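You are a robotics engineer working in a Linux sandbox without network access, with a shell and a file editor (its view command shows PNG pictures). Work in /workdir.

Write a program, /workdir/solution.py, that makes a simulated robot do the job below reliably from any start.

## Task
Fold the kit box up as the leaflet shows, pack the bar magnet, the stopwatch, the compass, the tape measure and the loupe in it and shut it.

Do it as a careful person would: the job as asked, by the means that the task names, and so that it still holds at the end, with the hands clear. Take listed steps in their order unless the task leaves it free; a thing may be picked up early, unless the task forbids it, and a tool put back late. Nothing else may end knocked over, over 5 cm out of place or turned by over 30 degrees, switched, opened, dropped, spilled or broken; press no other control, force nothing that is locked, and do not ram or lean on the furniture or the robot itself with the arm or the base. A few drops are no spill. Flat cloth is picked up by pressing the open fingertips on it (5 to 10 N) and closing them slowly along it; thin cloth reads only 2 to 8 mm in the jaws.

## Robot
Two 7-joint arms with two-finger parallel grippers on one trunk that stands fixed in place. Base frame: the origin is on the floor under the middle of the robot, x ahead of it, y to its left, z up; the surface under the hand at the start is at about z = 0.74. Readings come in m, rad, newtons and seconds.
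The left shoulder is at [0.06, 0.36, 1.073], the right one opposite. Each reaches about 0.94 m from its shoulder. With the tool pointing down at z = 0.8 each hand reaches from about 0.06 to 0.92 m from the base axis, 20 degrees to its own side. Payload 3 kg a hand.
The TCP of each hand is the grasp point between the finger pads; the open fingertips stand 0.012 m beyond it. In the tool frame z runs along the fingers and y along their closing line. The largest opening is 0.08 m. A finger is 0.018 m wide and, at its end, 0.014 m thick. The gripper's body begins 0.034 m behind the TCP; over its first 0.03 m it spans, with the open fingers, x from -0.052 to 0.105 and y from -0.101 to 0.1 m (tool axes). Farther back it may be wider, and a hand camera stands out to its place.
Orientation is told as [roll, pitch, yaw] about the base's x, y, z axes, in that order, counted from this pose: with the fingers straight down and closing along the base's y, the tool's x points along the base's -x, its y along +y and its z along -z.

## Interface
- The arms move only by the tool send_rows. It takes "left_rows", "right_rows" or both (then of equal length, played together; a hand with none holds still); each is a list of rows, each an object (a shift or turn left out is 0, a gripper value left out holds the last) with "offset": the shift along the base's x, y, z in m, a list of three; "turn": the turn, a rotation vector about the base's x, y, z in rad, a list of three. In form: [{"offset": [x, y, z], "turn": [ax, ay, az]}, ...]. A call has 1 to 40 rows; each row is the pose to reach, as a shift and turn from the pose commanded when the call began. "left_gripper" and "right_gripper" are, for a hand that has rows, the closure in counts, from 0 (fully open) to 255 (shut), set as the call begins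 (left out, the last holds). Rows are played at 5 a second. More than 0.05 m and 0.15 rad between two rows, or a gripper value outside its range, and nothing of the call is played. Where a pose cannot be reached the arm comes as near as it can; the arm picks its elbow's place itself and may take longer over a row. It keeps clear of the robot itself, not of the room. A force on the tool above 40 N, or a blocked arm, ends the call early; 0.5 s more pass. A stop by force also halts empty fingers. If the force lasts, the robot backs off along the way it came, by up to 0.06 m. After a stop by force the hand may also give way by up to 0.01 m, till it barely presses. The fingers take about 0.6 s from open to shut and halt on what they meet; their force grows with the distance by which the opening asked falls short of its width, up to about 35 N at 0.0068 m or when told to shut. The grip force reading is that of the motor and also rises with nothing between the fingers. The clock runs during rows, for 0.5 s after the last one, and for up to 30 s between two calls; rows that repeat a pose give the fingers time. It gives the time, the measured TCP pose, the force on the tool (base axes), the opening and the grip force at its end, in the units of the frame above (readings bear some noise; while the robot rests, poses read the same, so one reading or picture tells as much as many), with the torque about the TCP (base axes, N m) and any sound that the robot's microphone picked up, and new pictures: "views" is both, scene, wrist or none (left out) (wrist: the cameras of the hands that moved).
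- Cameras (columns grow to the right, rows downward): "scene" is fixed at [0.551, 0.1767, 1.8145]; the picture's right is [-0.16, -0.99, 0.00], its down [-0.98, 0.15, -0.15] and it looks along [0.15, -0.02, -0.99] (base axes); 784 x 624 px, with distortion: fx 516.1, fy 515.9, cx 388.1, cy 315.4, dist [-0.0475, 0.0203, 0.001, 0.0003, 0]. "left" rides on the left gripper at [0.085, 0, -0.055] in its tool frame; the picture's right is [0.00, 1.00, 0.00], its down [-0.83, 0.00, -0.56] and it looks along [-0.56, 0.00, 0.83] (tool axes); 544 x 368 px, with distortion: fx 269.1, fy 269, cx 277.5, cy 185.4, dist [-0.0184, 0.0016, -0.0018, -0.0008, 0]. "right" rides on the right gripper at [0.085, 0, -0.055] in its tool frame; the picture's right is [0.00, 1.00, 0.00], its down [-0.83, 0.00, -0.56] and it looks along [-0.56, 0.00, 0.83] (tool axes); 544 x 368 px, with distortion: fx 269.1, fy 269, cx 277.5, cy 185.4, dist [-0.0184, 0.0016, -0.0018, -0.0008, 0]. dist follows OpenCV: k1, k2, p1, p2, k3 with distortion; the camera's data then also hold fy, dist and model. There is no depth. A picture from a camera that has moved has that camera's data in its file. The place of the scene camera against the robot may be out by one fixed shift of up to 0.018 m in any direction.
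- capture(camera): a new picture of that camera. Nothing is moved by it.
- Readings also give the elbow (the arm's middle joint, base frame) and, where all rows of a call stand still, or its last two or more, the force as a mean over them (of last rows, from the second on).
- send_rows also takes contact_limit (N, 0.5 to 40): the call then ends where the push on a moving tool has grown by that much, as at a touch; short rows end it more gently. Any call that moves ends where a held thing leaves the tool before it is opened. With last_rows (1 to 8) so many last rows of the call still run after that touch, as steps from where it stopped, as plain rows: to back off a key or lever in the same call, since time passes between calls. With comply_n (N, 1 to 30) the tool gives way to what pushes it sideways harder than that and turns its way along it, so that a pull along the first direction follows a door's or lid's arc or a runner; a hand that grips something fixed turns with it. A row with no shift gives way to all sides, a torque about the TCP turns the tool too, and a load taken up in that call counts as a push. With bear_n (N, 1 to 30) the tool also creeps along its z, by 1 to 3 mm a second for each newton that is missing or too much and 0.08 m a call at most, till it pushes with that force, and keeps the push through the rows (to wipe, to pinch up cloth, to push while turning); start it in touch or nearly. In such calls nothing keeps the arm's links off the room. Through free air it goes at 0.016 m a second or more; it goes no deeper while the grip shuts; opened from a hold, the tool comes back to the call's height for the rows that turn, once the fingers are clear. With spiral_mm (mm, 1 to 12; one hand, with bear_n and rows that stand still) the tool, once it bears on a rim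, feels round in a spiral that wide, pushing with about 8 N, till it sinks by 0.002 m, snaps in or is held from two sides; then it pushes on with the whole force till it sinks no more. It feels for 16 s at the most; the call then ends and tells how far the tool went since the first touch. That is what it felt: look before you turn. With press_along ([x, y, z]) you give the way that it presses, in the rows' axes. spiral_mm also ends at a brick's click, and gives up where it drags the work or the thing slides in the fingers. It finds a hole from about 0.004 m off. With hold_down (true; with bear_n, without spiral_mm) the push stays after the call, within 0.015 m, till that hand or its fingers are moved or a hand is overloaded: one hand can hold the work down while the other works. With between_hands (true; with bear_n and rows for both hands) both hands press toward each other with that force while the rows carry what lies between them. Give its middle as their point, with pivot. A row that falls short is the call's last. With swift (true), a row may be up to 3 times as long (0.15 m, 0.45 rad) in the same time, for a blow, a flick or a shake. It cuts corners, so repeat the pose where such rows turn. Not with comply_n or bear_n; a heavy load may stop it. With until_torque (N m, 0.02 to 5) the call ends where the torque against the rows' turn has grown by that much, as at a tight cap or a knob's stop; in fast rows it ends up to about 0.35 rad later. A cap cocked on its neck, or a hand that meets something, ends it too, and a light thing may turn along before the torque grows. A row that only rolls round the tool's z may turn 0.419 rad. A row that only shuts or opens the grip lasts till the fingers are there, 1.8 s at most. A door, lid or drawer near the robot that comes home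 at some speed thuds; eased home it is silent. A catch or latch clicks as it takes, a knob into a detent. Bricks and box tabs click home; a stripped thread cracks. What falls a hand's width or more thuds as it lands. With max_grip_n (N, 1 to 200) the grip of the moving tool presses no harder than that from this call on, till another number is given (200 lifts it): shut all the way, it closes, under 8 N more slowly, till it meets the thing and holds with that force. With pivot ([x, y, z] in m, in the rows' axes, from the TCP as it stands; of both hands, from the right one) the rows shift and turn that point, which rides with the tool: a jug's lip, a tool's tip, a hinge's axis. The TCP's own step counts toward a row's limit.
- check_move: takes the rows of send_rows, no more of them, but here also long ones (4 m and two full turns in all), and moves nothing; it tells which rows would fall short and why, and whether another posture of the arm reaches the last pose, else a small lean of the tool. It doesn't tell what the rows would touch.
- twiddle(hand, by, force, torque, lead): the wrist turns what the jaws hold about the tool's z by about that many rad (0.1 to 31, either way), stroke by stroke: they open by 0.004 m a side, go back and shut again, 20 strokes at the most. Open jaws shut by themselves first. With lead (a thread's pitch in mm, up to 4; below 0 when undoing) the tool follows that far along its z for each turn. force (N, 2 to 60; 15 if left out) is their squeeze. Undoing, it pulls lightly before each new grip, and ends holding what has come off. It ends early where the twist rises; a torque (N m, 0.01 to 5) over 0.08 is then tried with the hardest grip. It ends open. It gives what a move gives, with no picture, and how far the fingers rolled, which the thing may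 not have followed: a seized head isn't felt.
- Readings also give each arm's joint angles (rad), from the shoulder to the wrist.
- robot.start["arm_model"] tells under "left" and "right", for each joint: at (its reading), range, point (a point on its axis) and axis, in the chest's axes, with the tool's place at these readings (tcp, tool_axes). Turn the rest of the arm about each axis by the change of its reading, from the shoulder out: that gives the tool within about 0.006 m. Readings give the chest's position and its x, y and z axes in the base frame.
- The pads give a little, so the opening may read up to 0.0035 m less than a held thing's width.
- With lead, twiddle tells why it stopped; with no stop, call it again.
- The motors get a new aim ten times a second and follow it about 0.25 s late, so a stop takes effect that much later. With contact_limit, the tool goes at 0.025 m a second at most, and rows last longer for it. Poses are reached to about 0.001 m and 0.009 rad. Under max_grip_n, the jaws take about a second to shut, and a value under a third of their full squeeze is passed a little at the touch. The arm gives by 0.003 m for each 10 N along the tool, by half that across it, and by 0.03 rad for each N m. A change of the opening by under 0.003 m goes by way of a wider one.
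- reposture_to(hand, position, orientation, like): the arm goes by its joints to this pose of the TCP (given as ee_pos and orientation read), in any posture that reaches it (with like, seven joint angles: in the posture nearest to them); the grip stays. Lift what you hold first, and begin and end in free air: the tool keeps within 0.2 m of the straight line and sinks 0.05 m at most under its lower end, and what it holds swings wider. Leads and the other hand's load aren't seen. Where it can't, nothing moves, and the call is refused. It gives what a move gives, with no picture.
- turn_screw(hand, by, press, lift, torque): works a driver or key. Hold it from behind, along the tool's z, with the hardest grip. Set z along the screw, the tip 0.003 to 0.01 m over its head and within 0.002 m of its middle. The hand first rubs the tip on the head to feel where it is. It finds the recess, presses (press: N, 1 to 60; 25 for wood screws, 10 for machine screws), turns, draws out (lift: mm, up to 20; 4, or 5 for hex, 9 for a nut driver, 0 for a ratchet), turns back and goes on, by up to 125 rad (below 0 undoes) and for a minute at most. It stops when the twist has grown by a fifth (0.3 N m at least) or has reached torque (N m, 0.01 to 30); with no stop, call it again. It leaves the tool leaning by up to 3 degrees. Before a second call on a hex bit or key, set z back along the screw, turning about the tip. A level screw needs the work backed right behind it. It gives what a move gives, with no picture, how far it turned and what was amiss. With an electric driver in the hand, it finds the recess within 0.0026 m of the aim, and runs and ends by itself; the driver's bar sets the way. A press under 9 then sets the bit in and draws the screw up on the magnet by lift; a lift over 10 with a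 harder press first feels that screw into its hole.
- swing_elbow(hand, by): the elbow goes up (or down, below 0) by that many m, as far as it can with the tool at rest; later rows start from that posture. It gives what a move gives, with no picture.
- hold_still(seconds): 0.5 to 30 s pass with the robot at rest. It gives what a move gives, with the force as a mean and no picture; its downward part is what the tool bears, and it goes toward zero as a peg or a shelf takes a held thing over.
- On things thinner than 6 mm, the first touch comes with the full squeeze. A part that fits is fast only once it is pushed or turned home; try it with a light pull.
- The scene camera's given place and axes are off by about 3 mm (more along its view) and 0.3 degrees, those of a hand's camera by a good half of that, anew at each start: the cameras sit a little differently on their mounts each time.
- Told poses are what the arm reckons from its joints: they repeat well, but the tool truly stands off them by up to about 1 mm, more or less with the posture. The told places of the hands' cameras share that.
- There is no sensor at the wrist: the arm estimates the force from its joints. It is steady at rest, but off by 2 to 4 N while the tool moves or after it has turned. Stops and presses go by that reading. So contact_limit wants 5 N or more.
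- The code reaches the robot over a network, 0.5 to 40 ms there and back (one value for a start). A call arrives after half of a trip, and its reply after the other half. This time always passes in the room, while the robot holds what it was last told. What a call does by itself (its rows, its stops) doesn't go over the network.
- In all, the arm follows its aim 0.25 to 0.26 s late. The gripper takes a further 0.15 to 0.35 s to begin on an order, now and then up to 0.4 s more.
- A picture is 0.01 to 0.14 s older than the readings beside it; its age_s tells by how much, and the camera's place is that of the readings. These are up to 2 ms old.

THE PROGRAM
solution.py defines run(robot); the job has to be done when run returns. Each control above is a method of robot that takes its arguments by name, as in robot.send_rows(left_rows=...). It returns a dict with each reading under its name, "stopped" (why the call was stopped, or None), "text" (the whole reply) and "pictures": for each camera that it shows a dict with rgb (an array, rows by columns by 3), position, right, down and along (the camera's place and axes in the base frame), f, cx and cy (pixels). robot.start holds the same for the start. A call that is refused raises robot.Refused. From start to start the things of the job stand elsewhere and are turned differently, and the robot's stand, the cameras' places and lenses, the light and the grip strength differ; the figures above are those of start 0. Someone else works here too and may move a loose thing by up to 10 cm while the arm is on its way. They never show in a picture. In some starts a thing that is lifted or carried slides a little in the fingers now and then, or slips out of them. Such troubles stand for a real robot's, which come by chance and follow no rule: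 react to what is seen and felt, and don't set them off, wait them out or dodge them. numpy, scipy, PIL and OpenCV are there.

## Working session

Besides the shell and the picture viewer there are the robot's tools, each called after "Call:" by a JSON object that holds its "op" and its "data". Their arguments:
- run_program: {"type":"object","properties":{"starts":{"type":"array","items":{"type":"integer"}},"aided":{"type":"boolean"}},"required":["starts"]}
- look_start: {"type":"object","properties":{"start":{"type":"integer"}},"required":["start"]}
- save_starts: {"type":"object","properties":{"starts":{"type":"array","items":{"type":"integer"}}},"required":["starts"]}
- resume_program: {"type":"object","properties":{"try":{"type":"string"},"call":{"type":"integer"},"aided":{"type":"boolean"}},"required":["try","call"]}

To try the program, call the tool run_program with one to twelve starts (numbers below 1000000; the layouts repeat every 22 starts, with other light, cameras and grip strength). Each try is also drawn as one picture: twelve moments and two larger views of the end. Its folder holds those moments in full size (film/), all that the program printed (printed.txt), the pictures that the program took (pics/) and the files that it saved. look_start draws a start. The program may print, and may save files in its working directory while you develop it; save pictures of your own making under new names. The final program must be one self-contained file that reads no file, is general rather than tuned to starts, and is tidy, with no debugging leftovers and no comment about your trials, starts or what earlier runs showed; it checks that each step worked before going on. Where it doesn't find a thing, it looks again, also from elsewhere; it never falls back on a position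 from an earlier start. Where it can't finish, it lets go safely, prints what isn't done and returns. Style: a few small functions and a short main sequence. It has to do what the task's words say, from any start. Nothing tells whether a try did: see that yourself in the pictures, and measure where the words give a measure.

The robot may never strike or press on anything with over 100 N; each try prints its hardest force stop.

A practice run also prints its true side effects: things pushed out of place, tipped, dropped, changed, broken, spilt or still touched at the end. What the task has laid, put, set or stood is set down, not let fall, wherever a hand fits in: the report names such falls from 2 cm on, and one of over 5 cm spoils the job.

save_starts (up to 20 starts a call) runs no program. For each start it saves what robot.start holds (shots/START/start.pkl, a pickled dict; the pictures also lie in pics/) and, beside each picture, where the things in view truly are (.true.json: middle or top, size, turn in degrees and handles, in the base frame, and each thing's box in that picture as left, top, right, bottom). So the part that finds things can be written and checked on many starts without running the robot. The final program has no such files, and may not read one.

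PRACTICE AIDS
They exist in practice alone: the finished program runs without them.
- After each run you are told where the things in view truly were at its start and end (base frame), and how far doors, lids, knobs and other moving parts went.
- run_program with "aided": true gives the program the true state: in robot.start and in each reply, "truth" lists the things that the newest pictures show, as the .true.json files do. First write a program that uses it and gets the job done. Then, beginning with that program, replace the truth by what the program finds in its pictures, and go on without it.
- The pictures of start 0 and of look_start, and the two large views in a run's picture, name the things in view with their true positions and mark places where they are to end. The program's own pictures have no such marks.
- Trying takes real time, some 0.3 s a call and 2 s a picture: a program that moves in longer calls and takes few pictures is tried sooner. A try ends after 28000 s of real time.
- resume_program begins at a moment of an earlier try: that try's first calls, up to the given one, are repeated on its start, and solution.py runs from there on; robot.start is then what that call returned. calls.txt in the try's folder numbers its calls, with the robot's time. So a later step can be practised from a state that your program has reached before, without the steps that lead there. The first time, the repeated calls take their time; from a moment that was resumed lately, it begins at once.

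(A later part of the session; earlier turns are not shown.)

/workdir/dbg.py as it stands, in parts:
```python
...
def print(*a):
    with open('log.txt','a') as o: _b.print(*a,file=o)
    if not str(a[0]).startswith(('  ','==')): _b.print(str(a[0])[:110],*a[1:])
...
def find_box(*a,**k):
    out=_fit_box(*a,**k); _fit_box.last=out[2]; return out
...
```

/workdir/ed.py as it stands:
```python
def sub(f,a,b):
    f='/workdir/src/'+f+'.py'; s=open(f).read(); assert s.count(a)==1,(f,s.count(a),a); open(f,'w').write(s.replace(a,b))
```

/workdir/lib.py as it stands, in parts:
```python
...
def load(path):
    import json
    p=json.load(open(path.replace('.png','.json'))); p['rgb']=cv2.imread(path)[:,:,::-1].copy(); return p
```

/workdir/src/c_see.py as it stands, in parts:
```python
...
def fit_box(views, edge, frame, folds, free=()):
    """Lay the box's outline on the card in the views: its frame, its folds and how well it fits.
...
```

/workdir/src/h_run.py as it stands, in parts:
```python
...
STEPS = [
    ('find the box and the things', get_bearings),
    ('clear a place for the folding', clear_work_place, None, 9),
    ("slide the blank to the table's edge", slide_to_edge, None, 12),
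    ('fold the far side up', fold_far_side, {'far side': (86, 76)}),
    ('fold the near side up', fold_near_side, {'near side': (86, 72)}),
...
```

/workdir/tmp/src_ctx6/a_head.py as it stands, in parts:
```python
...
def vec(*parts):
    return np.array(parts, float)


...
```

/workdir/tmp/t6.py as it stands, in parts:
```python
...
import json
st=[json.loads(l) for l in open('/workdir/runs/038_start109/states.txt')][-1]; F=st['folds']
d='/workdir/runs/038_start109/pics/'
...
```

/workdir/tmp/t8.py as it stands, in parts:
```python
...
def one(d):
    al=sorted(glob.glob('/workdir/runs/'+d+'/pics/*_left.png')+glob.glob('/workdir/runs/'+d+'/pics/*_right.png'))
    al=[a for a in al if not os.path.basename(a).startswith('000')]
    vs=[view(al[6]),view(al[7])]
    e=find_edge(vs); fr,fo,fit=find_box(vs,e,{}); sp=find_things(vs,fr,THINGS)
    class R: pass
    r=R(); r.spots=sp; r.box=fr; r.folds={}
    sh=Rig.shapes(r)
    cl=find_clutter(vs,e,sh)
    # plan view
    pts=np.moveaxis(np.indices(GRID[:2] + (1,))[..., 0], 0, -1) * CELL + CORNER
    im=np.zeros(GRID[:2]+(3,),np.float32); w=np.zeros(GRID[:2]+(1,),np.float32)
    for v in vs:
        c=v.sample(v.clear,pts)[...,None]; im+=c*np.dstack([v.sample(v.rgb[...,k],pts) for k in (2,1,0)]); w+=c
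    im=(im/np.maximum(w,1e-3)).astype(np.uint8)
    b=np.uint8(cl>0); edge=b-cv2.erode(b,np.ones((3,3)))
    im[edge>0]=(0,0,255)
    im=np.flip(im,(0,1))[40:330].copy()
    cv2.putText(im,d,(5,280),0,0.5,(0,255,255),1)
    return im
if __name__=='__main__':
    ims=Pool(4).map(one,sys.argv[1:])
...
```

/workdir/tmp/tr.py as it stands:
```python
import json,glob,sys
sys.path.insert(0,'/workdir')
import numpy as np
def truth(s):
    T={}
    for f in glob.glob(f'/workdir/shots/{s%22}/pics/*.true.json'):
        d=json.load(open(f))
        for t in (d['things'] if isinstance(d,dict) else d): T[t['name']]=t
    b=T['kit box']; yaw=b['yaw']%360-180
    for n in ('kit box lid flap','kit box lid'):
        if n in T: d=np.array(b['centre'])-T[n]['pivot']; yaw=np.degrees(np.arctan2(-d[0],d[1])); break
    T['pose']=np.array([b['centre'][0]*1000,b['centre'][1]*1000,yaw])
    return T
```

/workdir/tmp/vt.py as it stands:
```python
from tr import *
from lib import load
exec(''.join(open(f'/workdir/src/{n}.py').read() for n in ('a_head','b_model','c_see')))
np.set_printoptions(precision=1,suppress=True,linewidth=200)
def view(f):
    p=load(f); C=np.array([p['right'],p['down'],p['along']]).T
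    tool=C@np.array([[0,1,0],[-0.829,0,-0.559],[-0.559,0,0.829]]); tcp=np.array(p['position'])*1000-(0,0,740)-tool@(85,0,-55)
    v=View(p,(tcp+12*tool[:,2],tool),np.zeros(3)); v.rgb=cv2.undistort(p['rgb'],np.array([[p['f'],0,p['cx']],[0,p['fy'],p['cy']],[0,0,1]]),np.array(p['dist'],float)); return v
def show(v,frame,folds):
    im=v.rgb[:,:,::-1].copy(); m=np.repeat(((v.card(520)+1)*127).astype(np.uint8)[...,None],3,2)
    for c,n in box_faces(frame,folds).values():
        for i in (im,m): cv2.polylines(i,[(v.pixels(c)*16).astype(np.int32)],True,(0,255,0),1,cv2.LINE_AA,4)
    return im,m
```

```bash
cd /workdir; for s in 131 135; do awk '/^== 4/{p=1} /^== 7/{p=0} p' runs/052_start$s/log.txt | grep -v '^     [0-9]* [lr] ' | cut -c1-220; done; grep -h 'see .*NFE=.*| true' runs/052_*/log.txt | grep -v 'bac=.*|\|fro=.*|' | cut -c1-220 | grep 'tilt [0-9]* NFE\|tilt [0-9]* NBE'
```

```text
== 4 fold the near side up (call 105, t=176) emax 0.322
  see 122 elb 0.31 fit 0.97 box [571.3  43.6   0.1] err [2.3 2.6 0.1] tilt 0 NS=152 | true NFE=-16 FFE=-11 FBE=-11
== 5 fold the front ears in (call 122, t=216) emax 0.311
  see 151 elb 0.31 fit 0.98 box [572.3  44.1   0.1] err [2.3 2.1 0.1] tilt 0 NFE=90 FFE=65 | true NFE=91 FFE=93 FBE=-11
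== 5 fold the front ears in (call 151, t=293) emax 0.348
  see 171 elb 0.32 fit 0.98 box [573.4  44.1   0.1] err [2.4 2.1 0.1] tilt 0 NFE=90 FFE=90 | true NFE=91 FFE=94 FBE=-11
== 6 fold the back ears in (call 171, t=340) emax 0.335
  see 200 elb 0.32 fit 0.99 box [572.4  45.5  -0.3] err [ 1.4  1.5 -0.3] tilt 0 NBE=90 FBE=78 | true NFE=90 FFE=94 FBE=90
== 4 fold the near side up (call 116, t=195) emax 0.321
  see 133 elb 0.31 fit 0.97 box [567.8  43.2   0. ] err [1.8 2.2 0. ] tilt 0 NS=105 | true NFE=-16 FFE=-12 FBE=-12
== 5 fold the front ears in (call 133, t=236) emax 0.313
  see 162 elb 0.31 fit 0.97 box [569.5  43.4   0.4] err [ 2.5  1.4 -0.6] tilt 0 NFE=90 FFE=62 | true NFE=91 FFE=88 FBE=-12
== 5 fold the front ears in (call 162, t=305) emax 0.359
  see 182 elb 0.32 fit 0.97 box [571.9  44.7   0.4] err [1.9 1.7 0.4] tilt 0 NFE=90 FFE=63 | true NFE=91 FFE=88 FBE=-12
== 5 fold the front ears in (call 182, t=347) emax 0.331
  see 202 elb 0.31 fit 0.97 box [572.   44.8   0.3] err [1.  0.8 0.3] tilt 0 NFE=90 FFE=90 | true NFE=91 FFE=88 FBE=-12
== 6 fold the back ears in (call 202, t=390) emax 0.339
  see 231 elb 0.31 fit 0.98 box [572.1  46.1  -0.2] err [ 2.1  2.1 -0.2] tilt 0 NBE=90 FBE=90 | true NFE=91 FFE=88 FBE=90
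  see 154 elb 0.31 fit 0.97 box [569.2  43.8  -0.2] err [ 1.2  0.8 -0.2] tilt 0 NFE=90 FFE=90 | true NFE=92 FFE=91 FBE=-11
  see 135 elb 0.31 fit 0.98 box [571.1  45.4   0.3] err [2.1 0.4 0.3] tilt 0 NFE=90 FFE=90 | true NFE=91 FFE=92 FBE=-11
  see 136 elb 0.32 fit 0.98 box [570.5  44.5  -0.3] err [ 2.5  1.5 -0.3] tilt 0 NFE=90 FFE=90 | true NFE=92 FFE=93 FBE=-12
  see 151 elb 0.31 fit 0.98 box [572.3  44.1   0.1] err [2.3 2.1 0.1] tilt 0 NFE=90 FFE=65 | true NFE=91 FFE=93 FBE=-11
  see 171 elb 0.32 fit 0.98 box [573.4  44.1   0.1] err [2.4 2.1 0.1] tilt 0 NFE=90 FFE=90 | true NFE=91 FFE=94 FBE=-11
  see 146 elb 0.31 fit 0.97 box [569.3  42.   -0.1] err [ 2.3  0.  -0.1] tilt 0 NFE=91 FFE=91 | true NFE=92 FFE=92 FBE=-12
  see 136 elb 0.31 fit 0.98 box [570.8  42.9  -0.4] err [ 2.8 -0.1 -0.4] tilt 0 NFE=91 FFE=90 | true NFE=91 FFE=92 FBE=-12
  see 155 elb 0.31 fit 0.97 box [575.8  42.8  -1.2] err [ 5.8 -0.2 -0.2] tilt 0 NFE=90 FFE=90 | true NFE=91 FFE=89 FBE=-12
  see 162 elb 0.31 fit 0.97 box [569.5  43.4   0.4] err [ 2.5  1.4 -0.6] tilt 0 NFE=90 FFE=62 | true NFE=91 FFE=88 FBE=-12
  see 182 elb 0.32 fit 0.97 box [571.9  44.7   0.4] err [1.9 1.7 0.4] tilt 0 NFE=90 FFE=63 | true NFE=91 FFE=88 FBE=-12
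  see 202 elb 0.31 fit 0.97 box [572.   44.8   0.3] err [1.  0.8 0.3] tilt 0 NFE=90 FFE=90 | true NFE=91 FFE=88 FBE=-12
```

```bash
cd /workdir/tmp; ls ../runs/052_start135/pics | grep -E '^(16[0-3]|13[2-3])'; cat > t9.py <<'EOF'
import sys,glob,os,json; sys.path.insert(0,'/workdir')
exec(open('/workdir/tmp/vt.py').read())
d='/workdir/runs/052_start135/'
st=[json.loads(l) for l in open(d+'states.txt')]
s=[x for x in st if x['step']==5][1]
print(s['folds'],s['mount'])
def vw(f,h):
    v=view(f); p=load(f); C=np.array([p['right'],p['down'],p['along']]).T
    tool=C@np.array([[0,1,0],[-0.829,0,-0.559],[-0.559,0,0.829]]); v.eye=v.eye+tool@np.array(s['mount'][h]); return v
vs=[vw(d+'pics/161_left.png','left'),vw(d+'pics/162_right.png','right')]
rows=[]
for fo in (s['folds'],):
  for v in vs:
    im,m=show(v,vec(*s['box']),fo)
    rows.append(np.hstack([cv2.resize(x,None,fx=1.7,fy=1.7) for x in (v.rgb[:,:,::-1],m)]))
cv2.imwrite('s.png',np.vstack(rows))
EOF
python3 t9.py
```

```text
162_left.json
162_left.png
163_right.json
163_right.png
{'far side': 83.43045695651352, 'near side': 89.0, 'near front ear': 90.0178234806271, 'far front ear': 62.206498481127646} {'left': [1.189893390112395, 4.562735732664556, 0.0], 'right': [-1.219274021740618, 0.7154000000036332, -0.000211525041025277]}Traceback (most recent call last):
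  File "/workdir/tmp/t9.py", line 10, in <module>
    vs=[vw(d+'pics/161_left.png','left'),vw(d+'pics/162_right.png','right')]
        ~~^^^^^^^^^^^^^^^^^^^^^^^^^^^^^^
  File "/workdir/tmp/t9.py", line 8, in vw
    v=view(f); p=load(f); C=np.array([p['right'],p['down'],p['along']]).T
  File "<string>", line 6, in view
  File "/workdir/lib.py", line 28, in load
    p=json.load(open(path.replace('.png','.json'))); p['rgb']=cv2.imread(path)[:,:,::-1].copy(); return p
                ~~~~^^^^^^^^^^^^^^^^^^^^^^^^^^^^^^
FileNotFoundError: [Errno 2] No such file or directory: '/workdir/runs/052_start135/pics/161_left.json'
```

View /workdir/tmp/s.png

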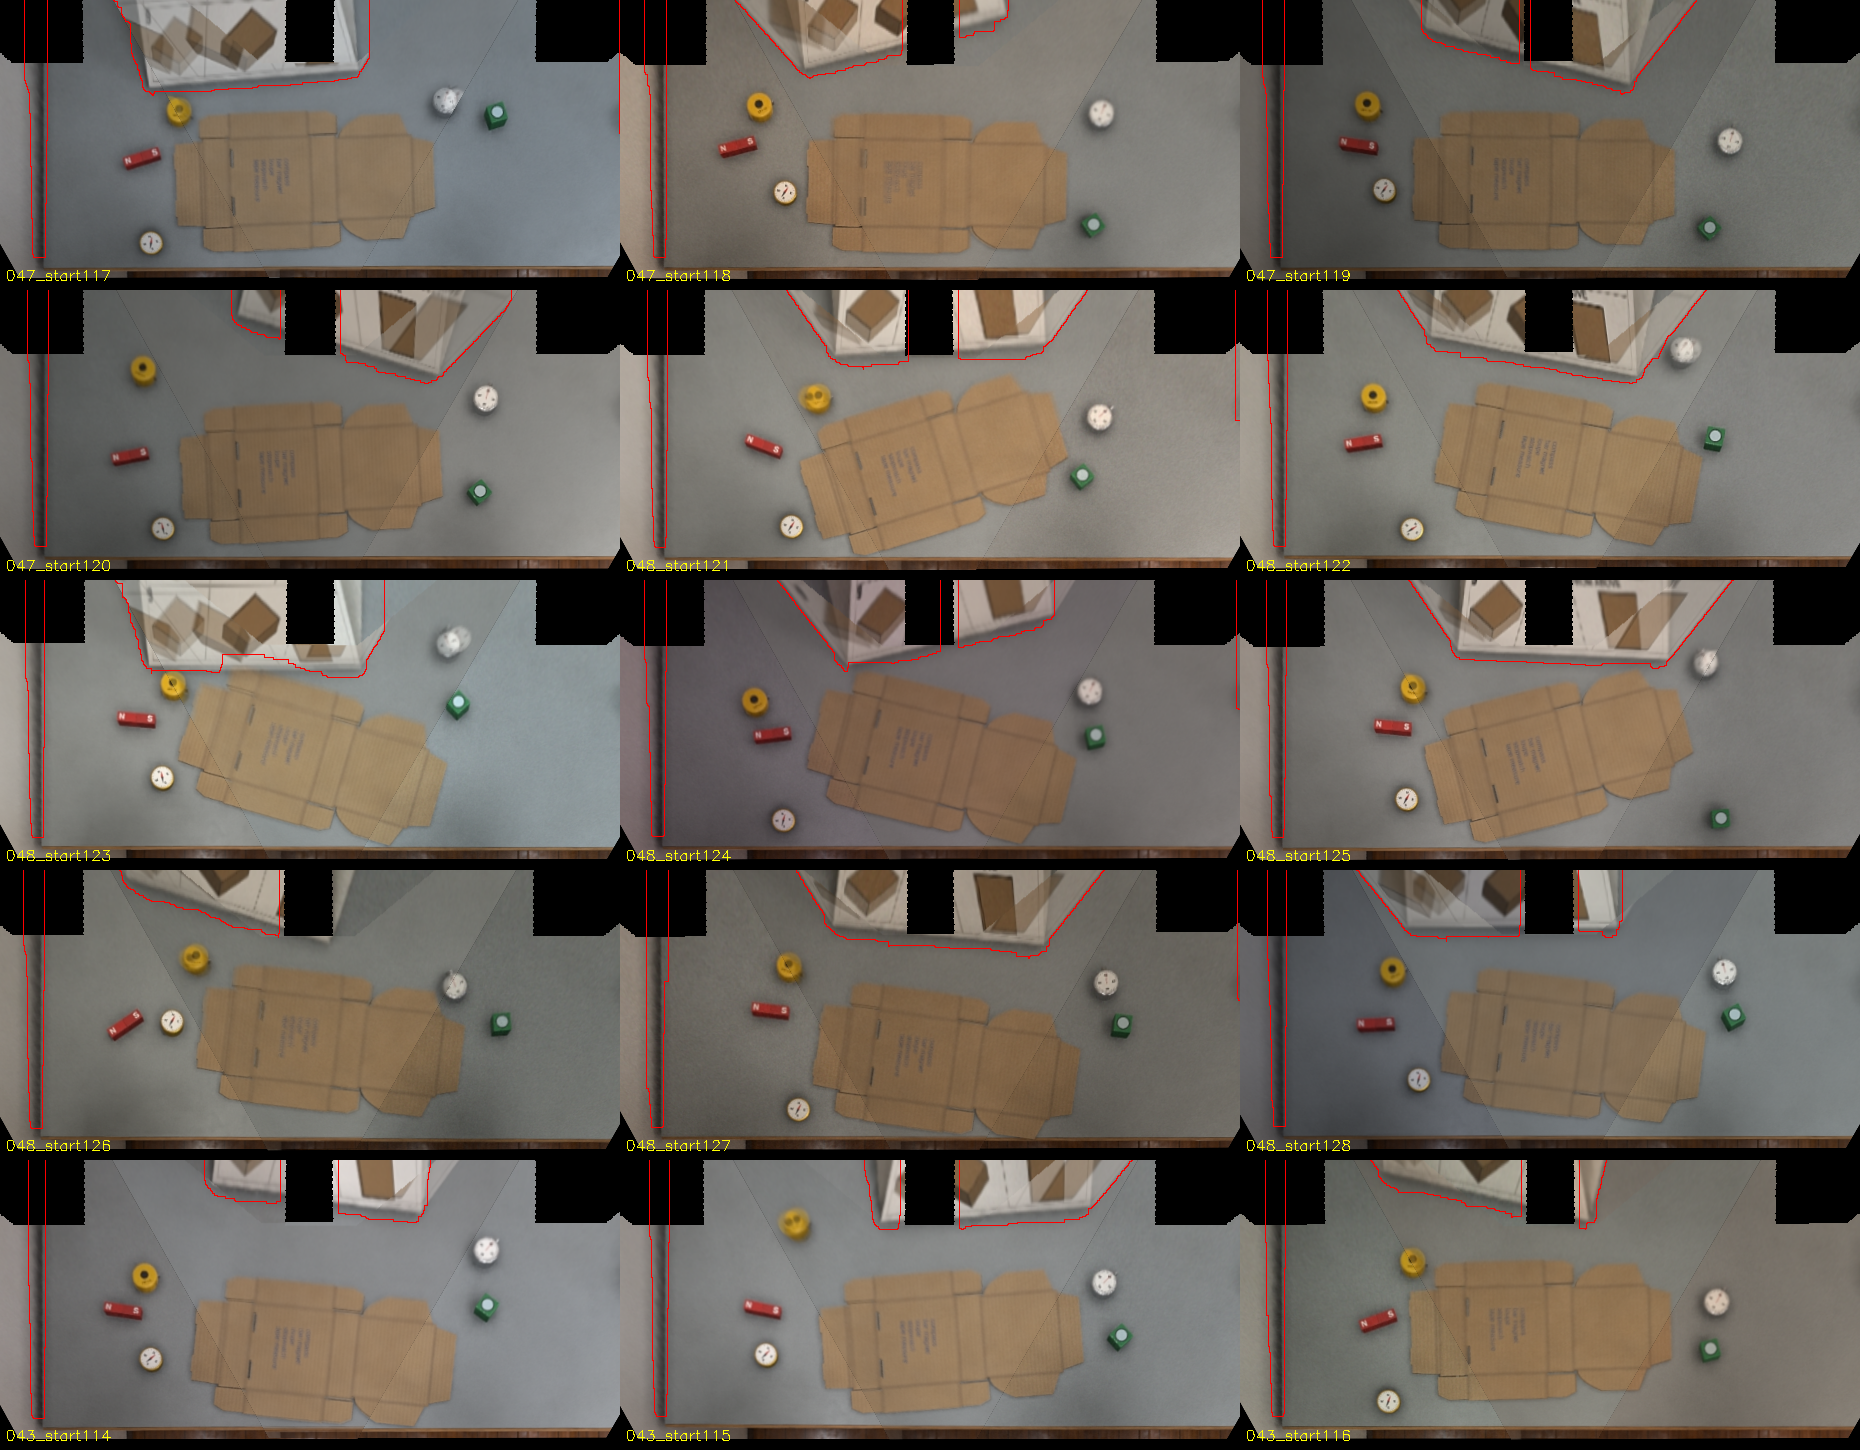

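```bash
cd /workdir/tmp; sed -i 's/161_left/162_left/; s/162_right/163_right/' t9.py; python3 t9.py
```

```text
{'far side': 83.43045695651352, 'near side': 89.0, 'near front ear': 90.0178234806271, 'far front ear': 62.206498481127646} {'left': [1.189893390112395, 4.562735732664556, 0.0], 'right': [-1.219274021740618, 0.7154000000036332, -0.000211525041025277]}
```

View /workdir/tmp/s.png

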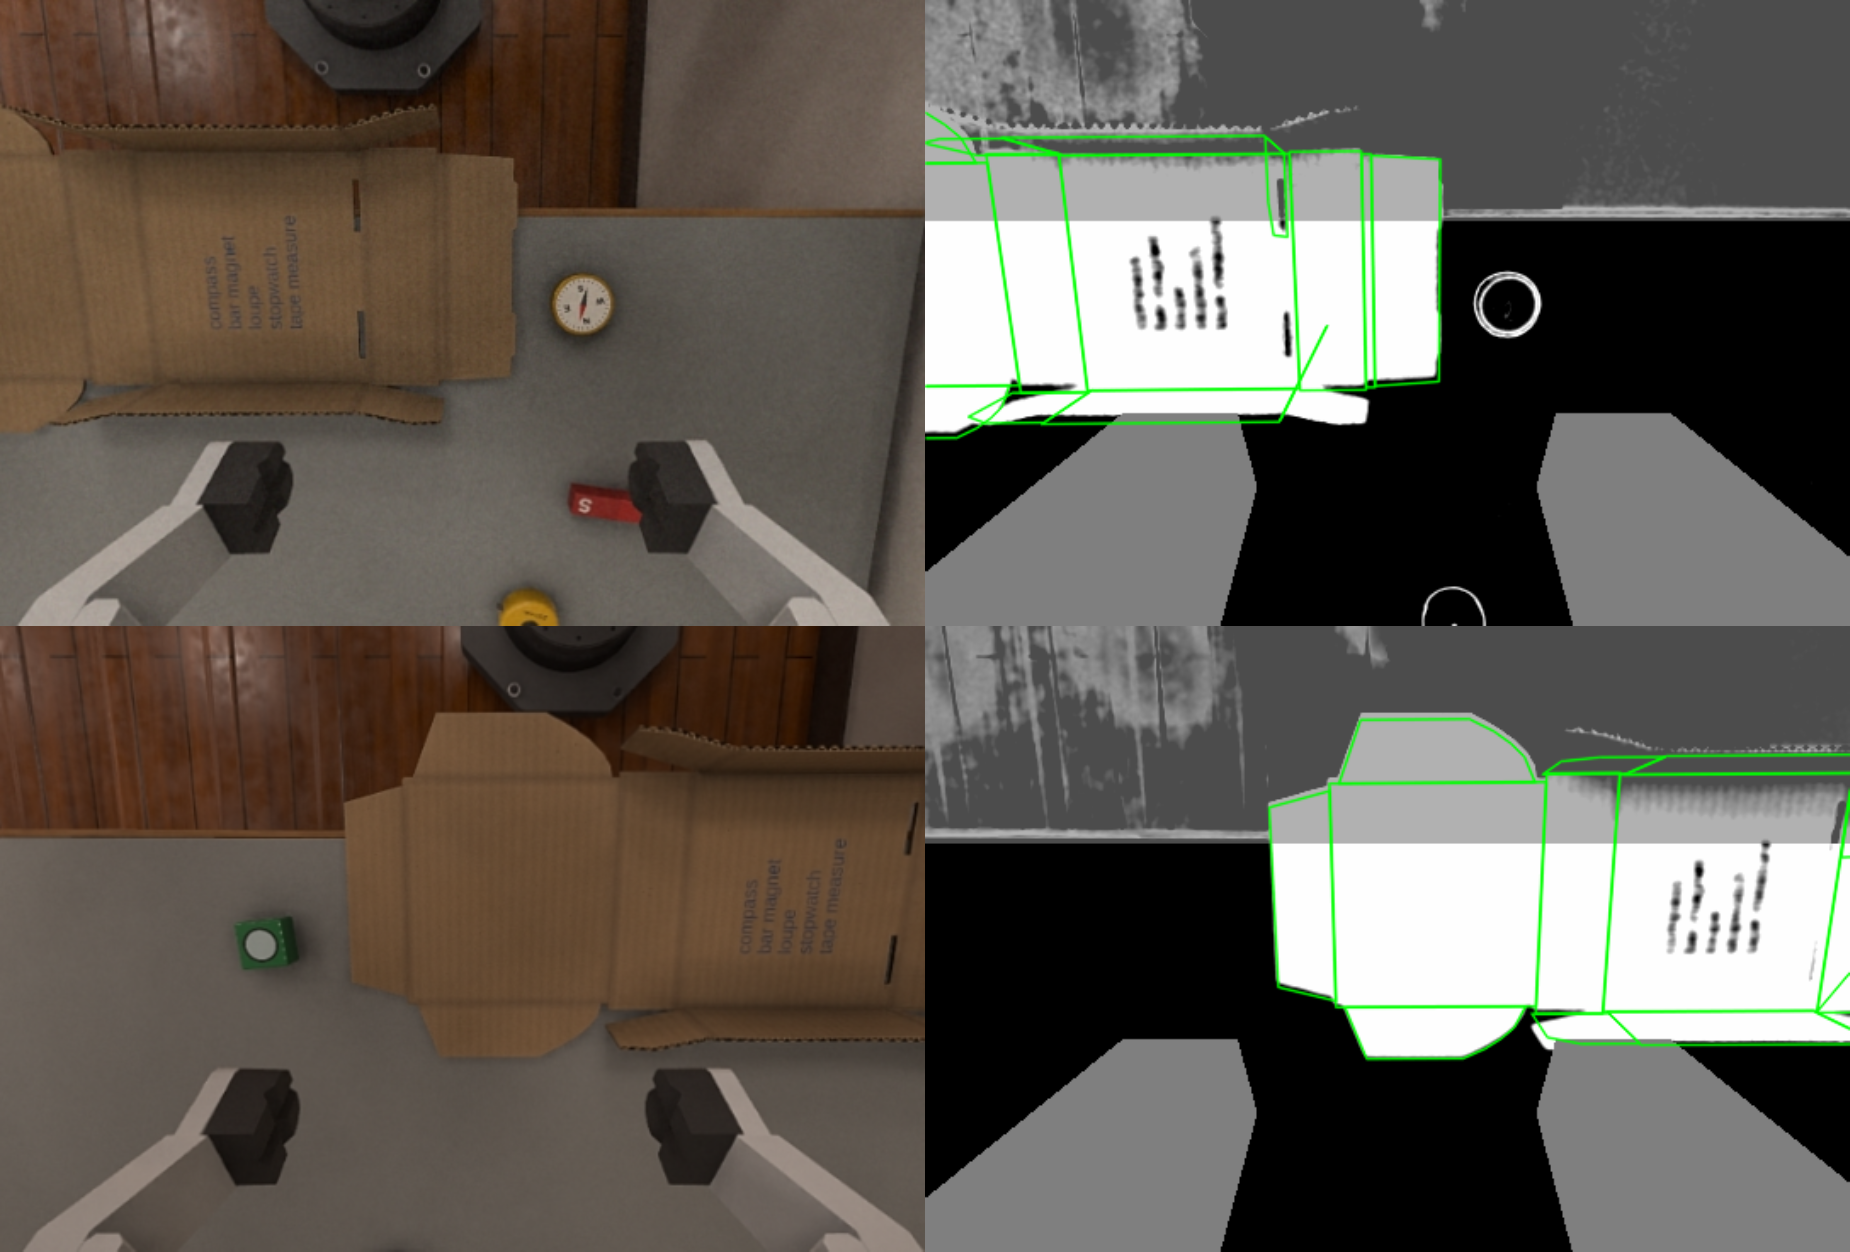

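```bash
cd /workdir/tmp; ls ../runs/052_start135/pics | grep 'left.png' | tr '\n' ' ' | cut -c1-400; echo; grep 'see ' ../runs/052_start135/log.txt | awk '{print $2}' | tr '\n' ' '
```

```text
000_left.png 006_left.png 011_left.png 016_left.png 035_left.png 041_left.png 046_left.png 053_left.png 069_left.png 076_left.png 091_left.png 104_left.png 142_left.png 162_left.png 195_left.png 218_left.png 240_left.png 272_left.png 310_left.png 337_left.png 361_left.png 391_left.png 403_left.png 409_left.png 416_left.png 423_left.png 435_left.png 454_left.png 473_left.png 480_left.png 493_left.p

34 39 57 63 74 85 116 133 162 182 202 231 267 292 314 342 354 360 366 385 403 421 440 458 477 497 503 522 549 
```

```bash
cd /workdir/tmp; sed -i 's/162_left/195_left/; s/163_right/196_right/' t9.py; python3 t9.py; python3 -c "
import cv2; a=cv2.imread('s.png'); cv2.imwrite('s.png',a[:626])"
```

```text
{'far side': 83.43045695651352, 'near side': 89.0, 'near front ear': 90.0178234806271, 'far front ear': 62.206498481127646} {'left': [1.189893390112395, 4.562735732664556, 0.0], 'right': [-1.219274021740618, 0.7154000000036332, -0.000211525041025277]}
```

View /workdir/tmp/s.png

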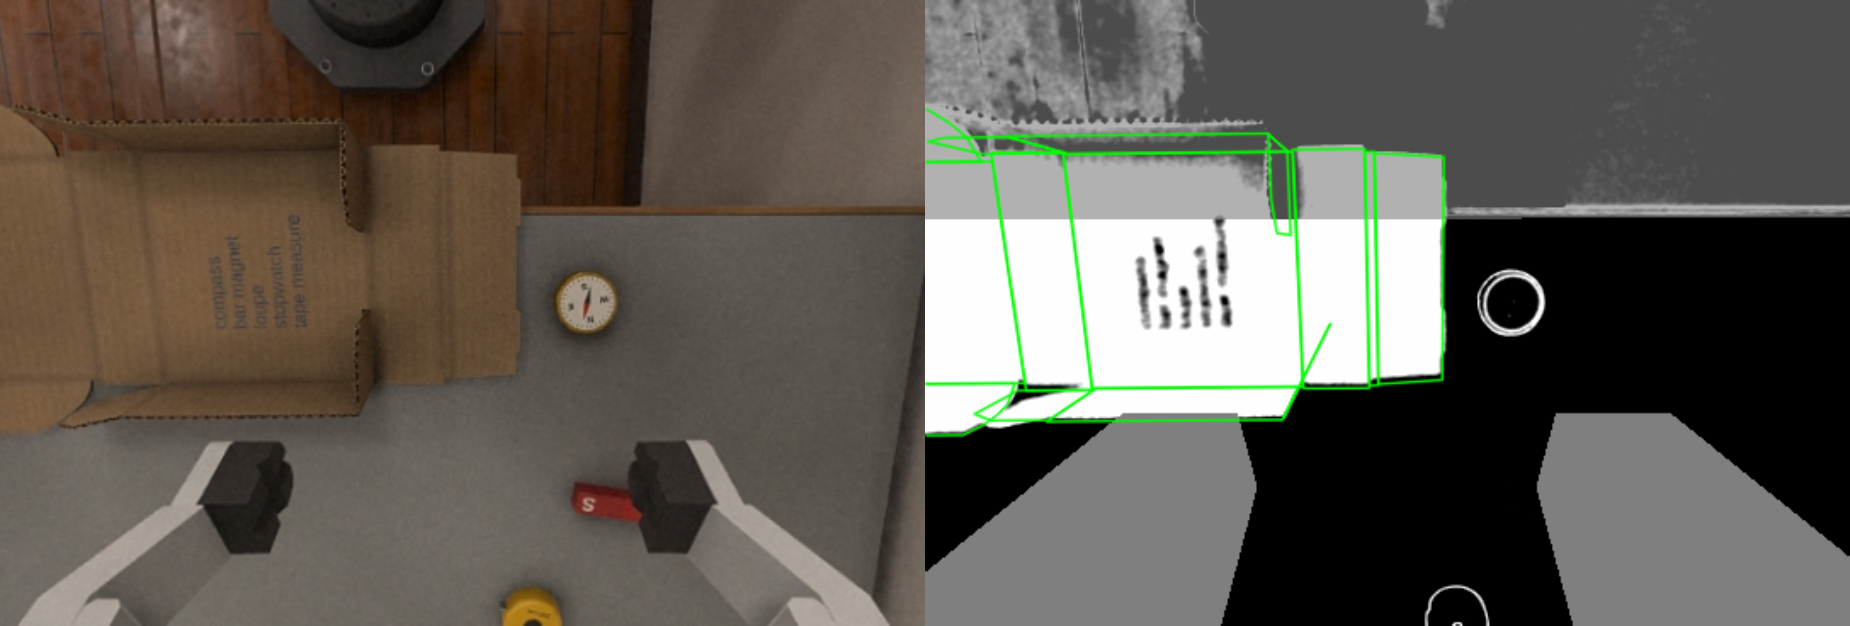

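```bash
cd /workdir; cat > tmp/marg.py <<'EOF'
import glob,re,sys,collections
M=collections.defaultdict(list)
for run in sys.argv[1:]:
  for d in sorted(glob.glob(f'/workdir/runs/{run}_start*')):
    step=None
    for l in open(d+'/log.txt'):
        if l.startswith('=='): step=int(l.split()[1])
        if l.startswith('  see') and '=' in l.split('|')[0]:
            a,b=l.split('| true'); tr=dict(re.findall(r'(\w+)=(-?\d+)',b)); 
            for k,v in re.findall(r'(\w+)=(-?\d+)',a): M[step,k].append(v+('/'+tr[k] if k in tr else ''))
        if l.startswith('  see'): M[step,'fit'].append(l.split('fit ')[1][:4])
for k in sorted(M):
    print(k, min(M[k]) if k[1]=='fit' else ' '.join(M[k]))
EOF
python3 tmp/marg.py 051 052
```

```text
(0, 'fit') 0.94
(1, 'fit') 0.94
(2, 'fit') 0.97
(3, 'FS') 85/85 85/85 86/85 84/86 83/85 83/85 83/85 82/85 83/86 83/85 84/85 83/85
(3, 'fit') 0.96
(4, 'NS') 99 100 117 99 100 99 100 152 100 181 99 105
(4, 'fit') 0.96
(5, 'FFE') 90/91 90/91 90/91 90/91 90/91 90/92 90/93 65/93 90/94 91/92 90/92 90/89 62/88 63/88 90/88
(5, 'NFE') 90/91 90/90 90/91 90/92 90/92 90/91 90/92 90/91 90/91 91/92 91/91 90/91 90/91 90/91 90/91
(5, 'fit') 0.97
(6, 'FBE') 102/92 79/90 93/92 85/91 84/92 95/92 89/92 78/90 107/93 90/91 96/91 90/90
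(6, 'NBE') 90 90 90 90 90 90 90 90 90 90 90 90
(6, 'fit') 0.98
(7, 'FS') 90 92 89 89 89 90 89 89 90 91 92 90
(7, 'NS') 101 100 101 100 101 100 100 100 100 100 100 101
(7, 'fit') 0.98
(7, 'fro') 94/89 94/89 91/89 93/89 93/89 91/89 93/89 92/89 94/89 95/89 96/89 95/89
(8, 'bac') 1 -1 -0 1 -1 1 2 0 2 0 2 1
(8, 'fit') 0.98
(9, 'FW') 90/92 89/93 88/92 88/93 89/93 89/92 89/93 88/92 88/92 88/92 89/92 88/93
(9, 'fit') 0.98
(10, 'NW') 99/92 99/92 98/93 99/92 99/91 98/92 99/93 98/92 99/93 98/92 98/92 99/92
(10, 'fit') 0.97
(10, 'fla') 75/78 78/78 75/80 75/78 77/77 73/79 77/79 77/78 73/79 75/78 74/78 77/79
(11, 'bac') 2 3 -0 -0 0 -0 1 0 -0 -0 2 2 2 2 2 2 3 3 2 2 3 3 3 3
(11, 'fit') 0.98
(12, 'fit') 0.98
(13, 'bac') 3 32 1 32 -0 32 1 33 0 33 2 32 2 33 2 34 3 32 2 32 3 32 3 33
(13, 'fit') 0.97
(14, 'bac') 93/88 88/88 94/88 88/88 88/88 89/88 88/88 85/88 92/88 88/88 90/88 90/88
(14, 'fit') 0.98
(14, 'lid') 87/92 92/92 84/92 92/92 91/92 91/92 95/92 93/92 92/92 105/92 87/92 90/92
```

```bash
cd /workdir; cat > tmp/refit.py <<'EOF'
import sys,glob,os,json,re; sys.path.insert(0,'/workdir')
exec(open('/workdir/tmp/vt.py').read())
W=float(os.environ.get('W',0))
src=open('/workdir/src/c_see.py').read()
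if W: src=re.sub(r"covered - (\d+ \* )?np.abs",f"covered - {W} * np.abs",src)
exec(src)
exec(''.join(open(f'/workdir/src/{n}.py').read() for n in ('d_move','e_plan','f_pack','g_fold','h_run')))
from multiprocessing import Pool
def vw(f,h,mount):
    v=view(f); p=load(f); C=np.array([p['right'],p['down'],p['along']]).T
    tool=C@np.array([[0,1,0],[-0.829,0,-0.559],[-0.559,0,0.829]]); v.eye=v.eye+tool@np.array(mount[h]); return v
def jobs(d,steps):
    nums=sorted(int(os.path.basename(f)[:3]) for f in glob.glob(d+'/pics/*_left.png'))
    pairs=[n for n in nums if n and os.path.exists(f'{d}/pics/{n+1:03}_right.png')][2:]
    st=[json.loads(l) for l in open(d+'/states.txt')]; k=0; i=-1; out=[]
    for l in open(d+'/log.txt'):
        if l.startswith('=='): step=int(l.split()[1]); i+=step>0
        if l.startswith('  see'):
            n=pairs[k]; k+=1
            if step in steps and '=' in l.split('|')[0] and not (step==13 and 'bac=3' not in l.split('|')[0][-8:]+' ' ): out.append((d,n,step,st[i],l))
    return out
def one(j):
    d,n,step,s,l=j; cre=STEPS[step][2]
    vs=[vw(f'{d}/pics/{n:03}_left.png','left',s['mount']),vw(f'{d}/pics/{n+1:03}_right.png','right',s['mount'])]
    folds={**s['folds'],**{k:e for k,(e,_) in cre.items()}}
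    if step==7: folds.update(top=90,inner=90)
    box=vec(*map(float,re.search(r'box \[(.*?)\]',l).group(1).split()))
    fr,fo,fit=fit_box(vs,s['edge'],box+(1,-1,0.3),folds,tuple(cre))
    return step,[round(fo[k]) for k in cre]
if __name__=='__main__':
    steps=eval(sys.argv[1]); J=[j for r in sys.argv[2:] for d in sorted(glob.glob(f'/workdir/runs/{r}*')) for j in jobs(d,steps)]
    R=Pool(4).map(one,J)
    for s in steps:
        for i,k in enumerate(STEPS[s][2]): print(s,k,STEPS[s][2][k],[a[i] for t,a in R if t==s])
EOF
cd tmp; nproc; for w in 1 4 10; do echo W=$w; W=$w python3 refit.py "(3,4,5,6,10,14)" 051 052; done
```

```text
2
W=1
3 far side (86, 76) [84, 84, 86, 84, 83, 83, 84, 82, 83, 84, 83, 83]
4 near side (86, 72) [99, 100, 114, 99, 100, 99, 100, 130, 100, 100, 99, 99]
5 near front ear (90, 65) [90, 90, 91, 90, 90, 90, 90, 90, 90, 90, 90, 90, 90, 90, 90]
5 far front ear (90, 65) [90, 90, 91, 90, 90, 91, 90, 90, 90, 90, 90, 95, 62, 63, 63]
6 near back ear (90, 65) [90, 90, 90, 90, 90, 90, 90, 90, 90, 90, 90, 90]
6 far back ear (90, 65) [100, 77, 98, 87, 82, 95, 88, 78, 106, 90, 95, 89]
10 near wing (89, 76) [98, 99, 99, 100, 99, 98, 99, 99, 99, 98, 98, 99]
10 flap (77, 67) [75, 78, 75, 75, 76, 73, 77, 77, 73, 75, 74, 76]
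14 back (88, 80) [93, 88, 94, 89, 88, 88, 88, 85, 93, 89, 90, 89]
14 lid (91, 83) [87, 91, 84, 91, 90, 105, 91, 92, 81, 88, 87, 102]
W=4
3 far side (86, 76) [85, 85, 86, 85, 83, 83, 84, 82, 84, 85, 83, 83]
4 near side (86, 72) [99, 98, 99, 99, 99, 99, 99, 99, 100, 99, 99, 99]
5 near front ear (90, 65) [90, 89, 90, 90, 90, 90, 90, 90, 90, 90, 90, 90, 90, 90, 90]
5 far front ear (90, 65) [90, 90, 90, 90, 90, 90, 90, 90, 90, 90, 90, 90, 90, 90, 90]
6 near back ear (90, 65) [90, 90, 90, 90, 90, 90, 90, 90, 90, 90, 90, 90]
6 far back ear (90, 65) [90, 90, 90, 90, 90, 90, 90, 90, 90, 90, 91, 90]
10 near wing (89, 76) [98, 99, 99, 100, 98, 98, 98, 99, 100, 98, 98, 98]
10 flap (77, 67) [75, 78, 75, 76, 76, 73, 77, 77, 73, 76, 74, 77]
14 back (88, 80) [93, 88, 94, 89, 88, 90, 88, 85, 93, 88, 90, 90]
14 lid (91, 83) [88, 91, 85, 91, 91, 87, 91, 92, 91, 89, 87, 87]
W=10
3 far side (86, 76) [85, 85, 86, 85, 83, 83, 83, 82, 84, 83, 83, 83]
4 near side (86, 72) [99, 98, 99, 99, 99, 98, 99, 99, 99, 99, 99, 99]
5 near front ear (90, 65) [90, 90, 90, 90, 90, 90, 90, 90, 90, 90, 90, 90, 90, 90, 90]
5 far front ear (90, 65) [90, 90, 90, 90, 90, 90, 90, 90, 90, 90, 90, 90, 90, 90, 90]
6 near back ear (90, 65) [90, 90, 90, 90, 90, 90, 90, 90, 90, 90, 90, 90]
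6 far back ear (90, 65) [90, 90, 90, 90, 90, 90, 90, 90, 90, 90, 90, 90]
10 near wing (89, 76) [98, 99, 99, 98, 98, 98, 99, 98, 99, 98, 98, 99]
10 flap (77, 67) [75, 78, 75, 76, 77, 73, 77, 77, 73, 76, 74, 77]
14 back (88, 80) [92, 88, 93, 89, 88, 90, 88, 85, 93, 88, 89, 89]
14 lid (91, 83) [90, 91, 87, 91, 91, 90, 91, 93, 91, 89, 88, 87]
```

```bash
cd /workdir; python3 - <<'EOF'
from ed import sub
sub('c_see',"return covered - np.abs(guess[3:] - given).sum()","return covered - 4 * np.abs(guess[3:] - given).sum()")
sub('h_run',"(90, 65)","(90, 55)")
sub('g_fold',"ear', 0) < 65:","ear', 0) < 55:")
sub('h_run',"{'back': (88, 80), 'lid': (91, 83)}","{'back': (88, 78), 'lid': (91, 79)}")
EOF
cat > tmp/refit2.py <<'EOF'
exec(open('/workdir/tmp/refit.py').read().split("if __name__")[0])
def neg(j):
    d,n,step,s,l=j; own=STEPS[step][2]; nx={3:4,4:5,5:6,6:7,8:9,9:10,13:14}[step]; cre=STEPS[nx][2]
    vs=[vw(f'{d}/pics/{n:03}_left.png','left',s['mount']),vw(f'{d}/pics/{n+1:03}_right.png','right',s['mount'])]
    folds={**s['folds'],**{k:e for k,(e,_) in {**own,**cre}.items()}}
    box=vec(*map(float,re.search(r'box \[(.*?)\]',l).group(1).split()))
    fr,fo,fit=find_box(vs,s['edge'],folds,tuple(cre),near=box)
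    return nx,[round(fo[k]) for k in cre]+[round(fit,2)]
if __name__=='__main__':
    J=[j for d in sorted(glob.glob(f'/workdir/runs/052*')) for j in jobs(d,(3,4,5,6,8,9,13))]
    R=Pool(2).map(neg,J)
    for s in (4,5,6,7,9,10,14):
        for i,k in enumerate(list(STEPS[s][2])+['fit']): print(s,k,STEPS[s][2].get(k),[float(a[i]) if k=='fit' else a[i] for t,a in R if t==s])
EOF
cd tmp; time python3 refit2.py
```

```text
4 near side (86, 72) [5, 29, 30, 17, 36, 34, 1, 31]
4 fit None [0.9599999785423279, 0.9800000190734863, 0.9700000286102295, 0.9700000286102295, 0.9599999785423279, 0.9700000286102295, 0.9700000286102295, 0.9599999785423279]
5 near front ear (90, 55) [90, 90, 90, 90, 90, 90, 90, 90]
5 far front ear (90, 55) [-11, -11, -12, -14, -7, -11, -7, -9]
5 fit None [0.9700000286102295, 0.9800000190734863, 0.9800000190734863, 0.9800000190734863, 0.9599999785423279, 0.9800000190734863, 0.9700000286102295, 0.9700000286102295]
6 near back ear (90, 55) [90, 91, 90, 90, 90, 90, 90, 90, 90, 90, 90]
6 far back ear (90, 55) [-11, -10, -12, -11, -11, -10, -11, -11, -11, -10, -10]
6 fit None [0.9800000190734863, 0.9900000095367432, 0.9900000095367432, 0.9900000095367432, 0.9900000095367432, 0.9700000286102295, 0.9900000095367432, 0.9800000190734863, 0.9800000190734863, 0.9800000190734863, 0.9800000190734863]
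7 front (89, 77) [-5, 1, -5, -5, 2, -1, -2, -8]
7 far side (89, 77) [86, 84, 85, 82, 85, 84, 84, 85]
7 near side (89, 77) [100, 99, 99, 100, 99, 99, 98, 99]
7 fit None [0.9800000190734863, 0.9800000190734863, 0.9800000190734863, 0.9900000095367432, 0.9700000286102295, 0.9800000190734863, 0.9800000190734863, 0.9700000286102295]
9 far wing (89, 79) [75, 73, 67, 69, 71, 74, 69, 72]
9 fit None [0.9200000166893005, 0.9399999976158142, 0.9399999976158142, 0.9300000071525574, 0.9300000071525574, 0.9300000071525574, 0.9399999976158142, 0.9300000071525574]
10 near wing (89, 76) [25, 27, 25, 24, 27, 23, 19, 28]
10 flap (77, 67) [20, 15, 20, 28, 17, 18, 17, 25]
10 fit None [0.9800000190734863, 0.9900000095367432, 0.9900000095367432, 0.9900000095367432, 0.9700000286102295, 0.9900000095367432, 0.9800000190734863, 0.9800000190734863]
14 back (88, 78) [43, 50, 51, 52, 17, 51, 50, 3, 49, 3, 93]
14 lid (91, 79) [98, 91, 90, 88, 148, 91, 91, -1, 93, -1, 46]
14 fit None [0.7699999809265137, 0.7699999809265137, 0.7699999809265137, 0.7699999809265137, 0.75, 0.75, 0.7699999809265137, 0.9900000095367432, 0.7699999809265137, 0.9800000190734863, 0.7699999809265137]
real	0m45.228s
user	1m28.507s
sys	0m0.419s
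```

```bash
cd /workdir; cat > tmp/moved.py <<'EOF'
import glob,re,numpy as np
for d in sorted(glob.glob('/workdir/runs/0[45]*_start*')):
    try: L=open(d+'/log.txt').read().split('\n')
    except: continue
    step=None; boxes=[]; last={}; moved=[]; slips=0
    for l in L:
        if l.startswith('=='): step=int(l.split()[1])
        if l.startswith('  see') and step is not None and step<=2:
            boxes.append((step,[round(float(x)) for x in re.search(r'box \[(.*?)\]',l).group(1).split()]))
        if 'missed' in l and not l.startswith(' ') or 'no longer' in l or 'in the way' in l: moved.append(f'{step}:'+l[:40])
        if step in (1,12) and l.startswith('stopped') and 'left the tool' in l: slips+=1
    b2=[b for s,b in boxes if s==2]
    if b2 or moved or slips: print(d.split('/')[-1],b2[:2],moved,slips or '')
EOF
python3 tmp/moved.py
```

```text
040_start110 [[732, 30, -2], [569, 40, -1]] [] 
040_start111 [[700, 38, 10], [564, 40, 2]] [] 
040_start112 [[683, 44, 6], [563, 40, 2]] [] 
040_start113 [[707, 59, -1], [567, 43, 0]] [] 
042_start110 [[732, 31, -2], [569, 41, 0]] [] 
042_start111 [[700, 38, 10], [564, 40, 2]] [] 
042_start112 [[683, 44, 6], [564, 40, 2]] [] 
042_start113 [[707, 59, -1], [567, 42, 0]] [] 
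043_start114 [[682, 42, -6], [570, 43, -1]] ['12:the bar magnet is no longer where it was'] 
043_start115 [[694, 28, 4], [564, 41, 1]] [] 
043_start116 [[717, 88, 1], [566, 45, 1]] [] 1
043_start117 [[698, 81, 2], [565, 44, 1]] [] 
047_start117 [[698, 80, 2], [565, 44, 1]] ['12:the bar magnet is no longer where it was'] 
047_start118 [[694, 57, -1], [570, 43, 0]] [] 
047_start119 [[700, 80, -1], [566, 45, 1]] ['12:the grip on the compass missed'] 
047_start120 [[694, 67, 3], [570, 44, 0]] [] 
048_start121 [[693, 60, 17], [562, 41, 4]] [] 
048_start122 [[720, 32, -11], [577, 42, -4]] [] 
048_start123 [[723, 59, -16], [588, 43, -8]] [] 
048_start124 [[716, 44, -14], [575, 43, -4]] [] 
048_start125 [[697, 51, 14], [562, 41, 3]] [] 
048_start126 [[723, 28, -7], [570, 42, -2]] [] 
048_start127 [[683, 35, -8], [576, 41, -4]] [] 
048_start128 [[711, 22, -8], [570, 42, -2]] [] 
051_start122 [[719, 32, -11], [576, 42, -1]] [] 
051_start123 [[723, 60, -16], [587, 45, -4]] [] 
051_start125 [[697, 51, 14], [562, 41, 0]] ['12:the stopwatch is no longer where it was'] 
051_start127 [[683, 35, -8], [576, 41, -2]] ['1:the grip on the compass missed'] 
052_start123 [[723, 59, -16], [591, 45, -5]] [] 
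052_start129 [[702, 80, 3], [565, 43, 0]] [] 2
052_start130 [[708, 59, 7], [564, 42, 0]] [] 
052_start131 [[717, 29, 3], [567, 41, 0]] [] 
052_start132 [[732, 30, -3], [572, 41, -1]] [] 
052_start133 [[701, 36, 10], [564, 41, -1]] ['12:the grip on the stopwatch missed'] 
052_start134 [[684, 42, 7], [567, 41, -1]] [] 
052_start135 [[708, 59, 0], [569, 42, 0]] [] 
```

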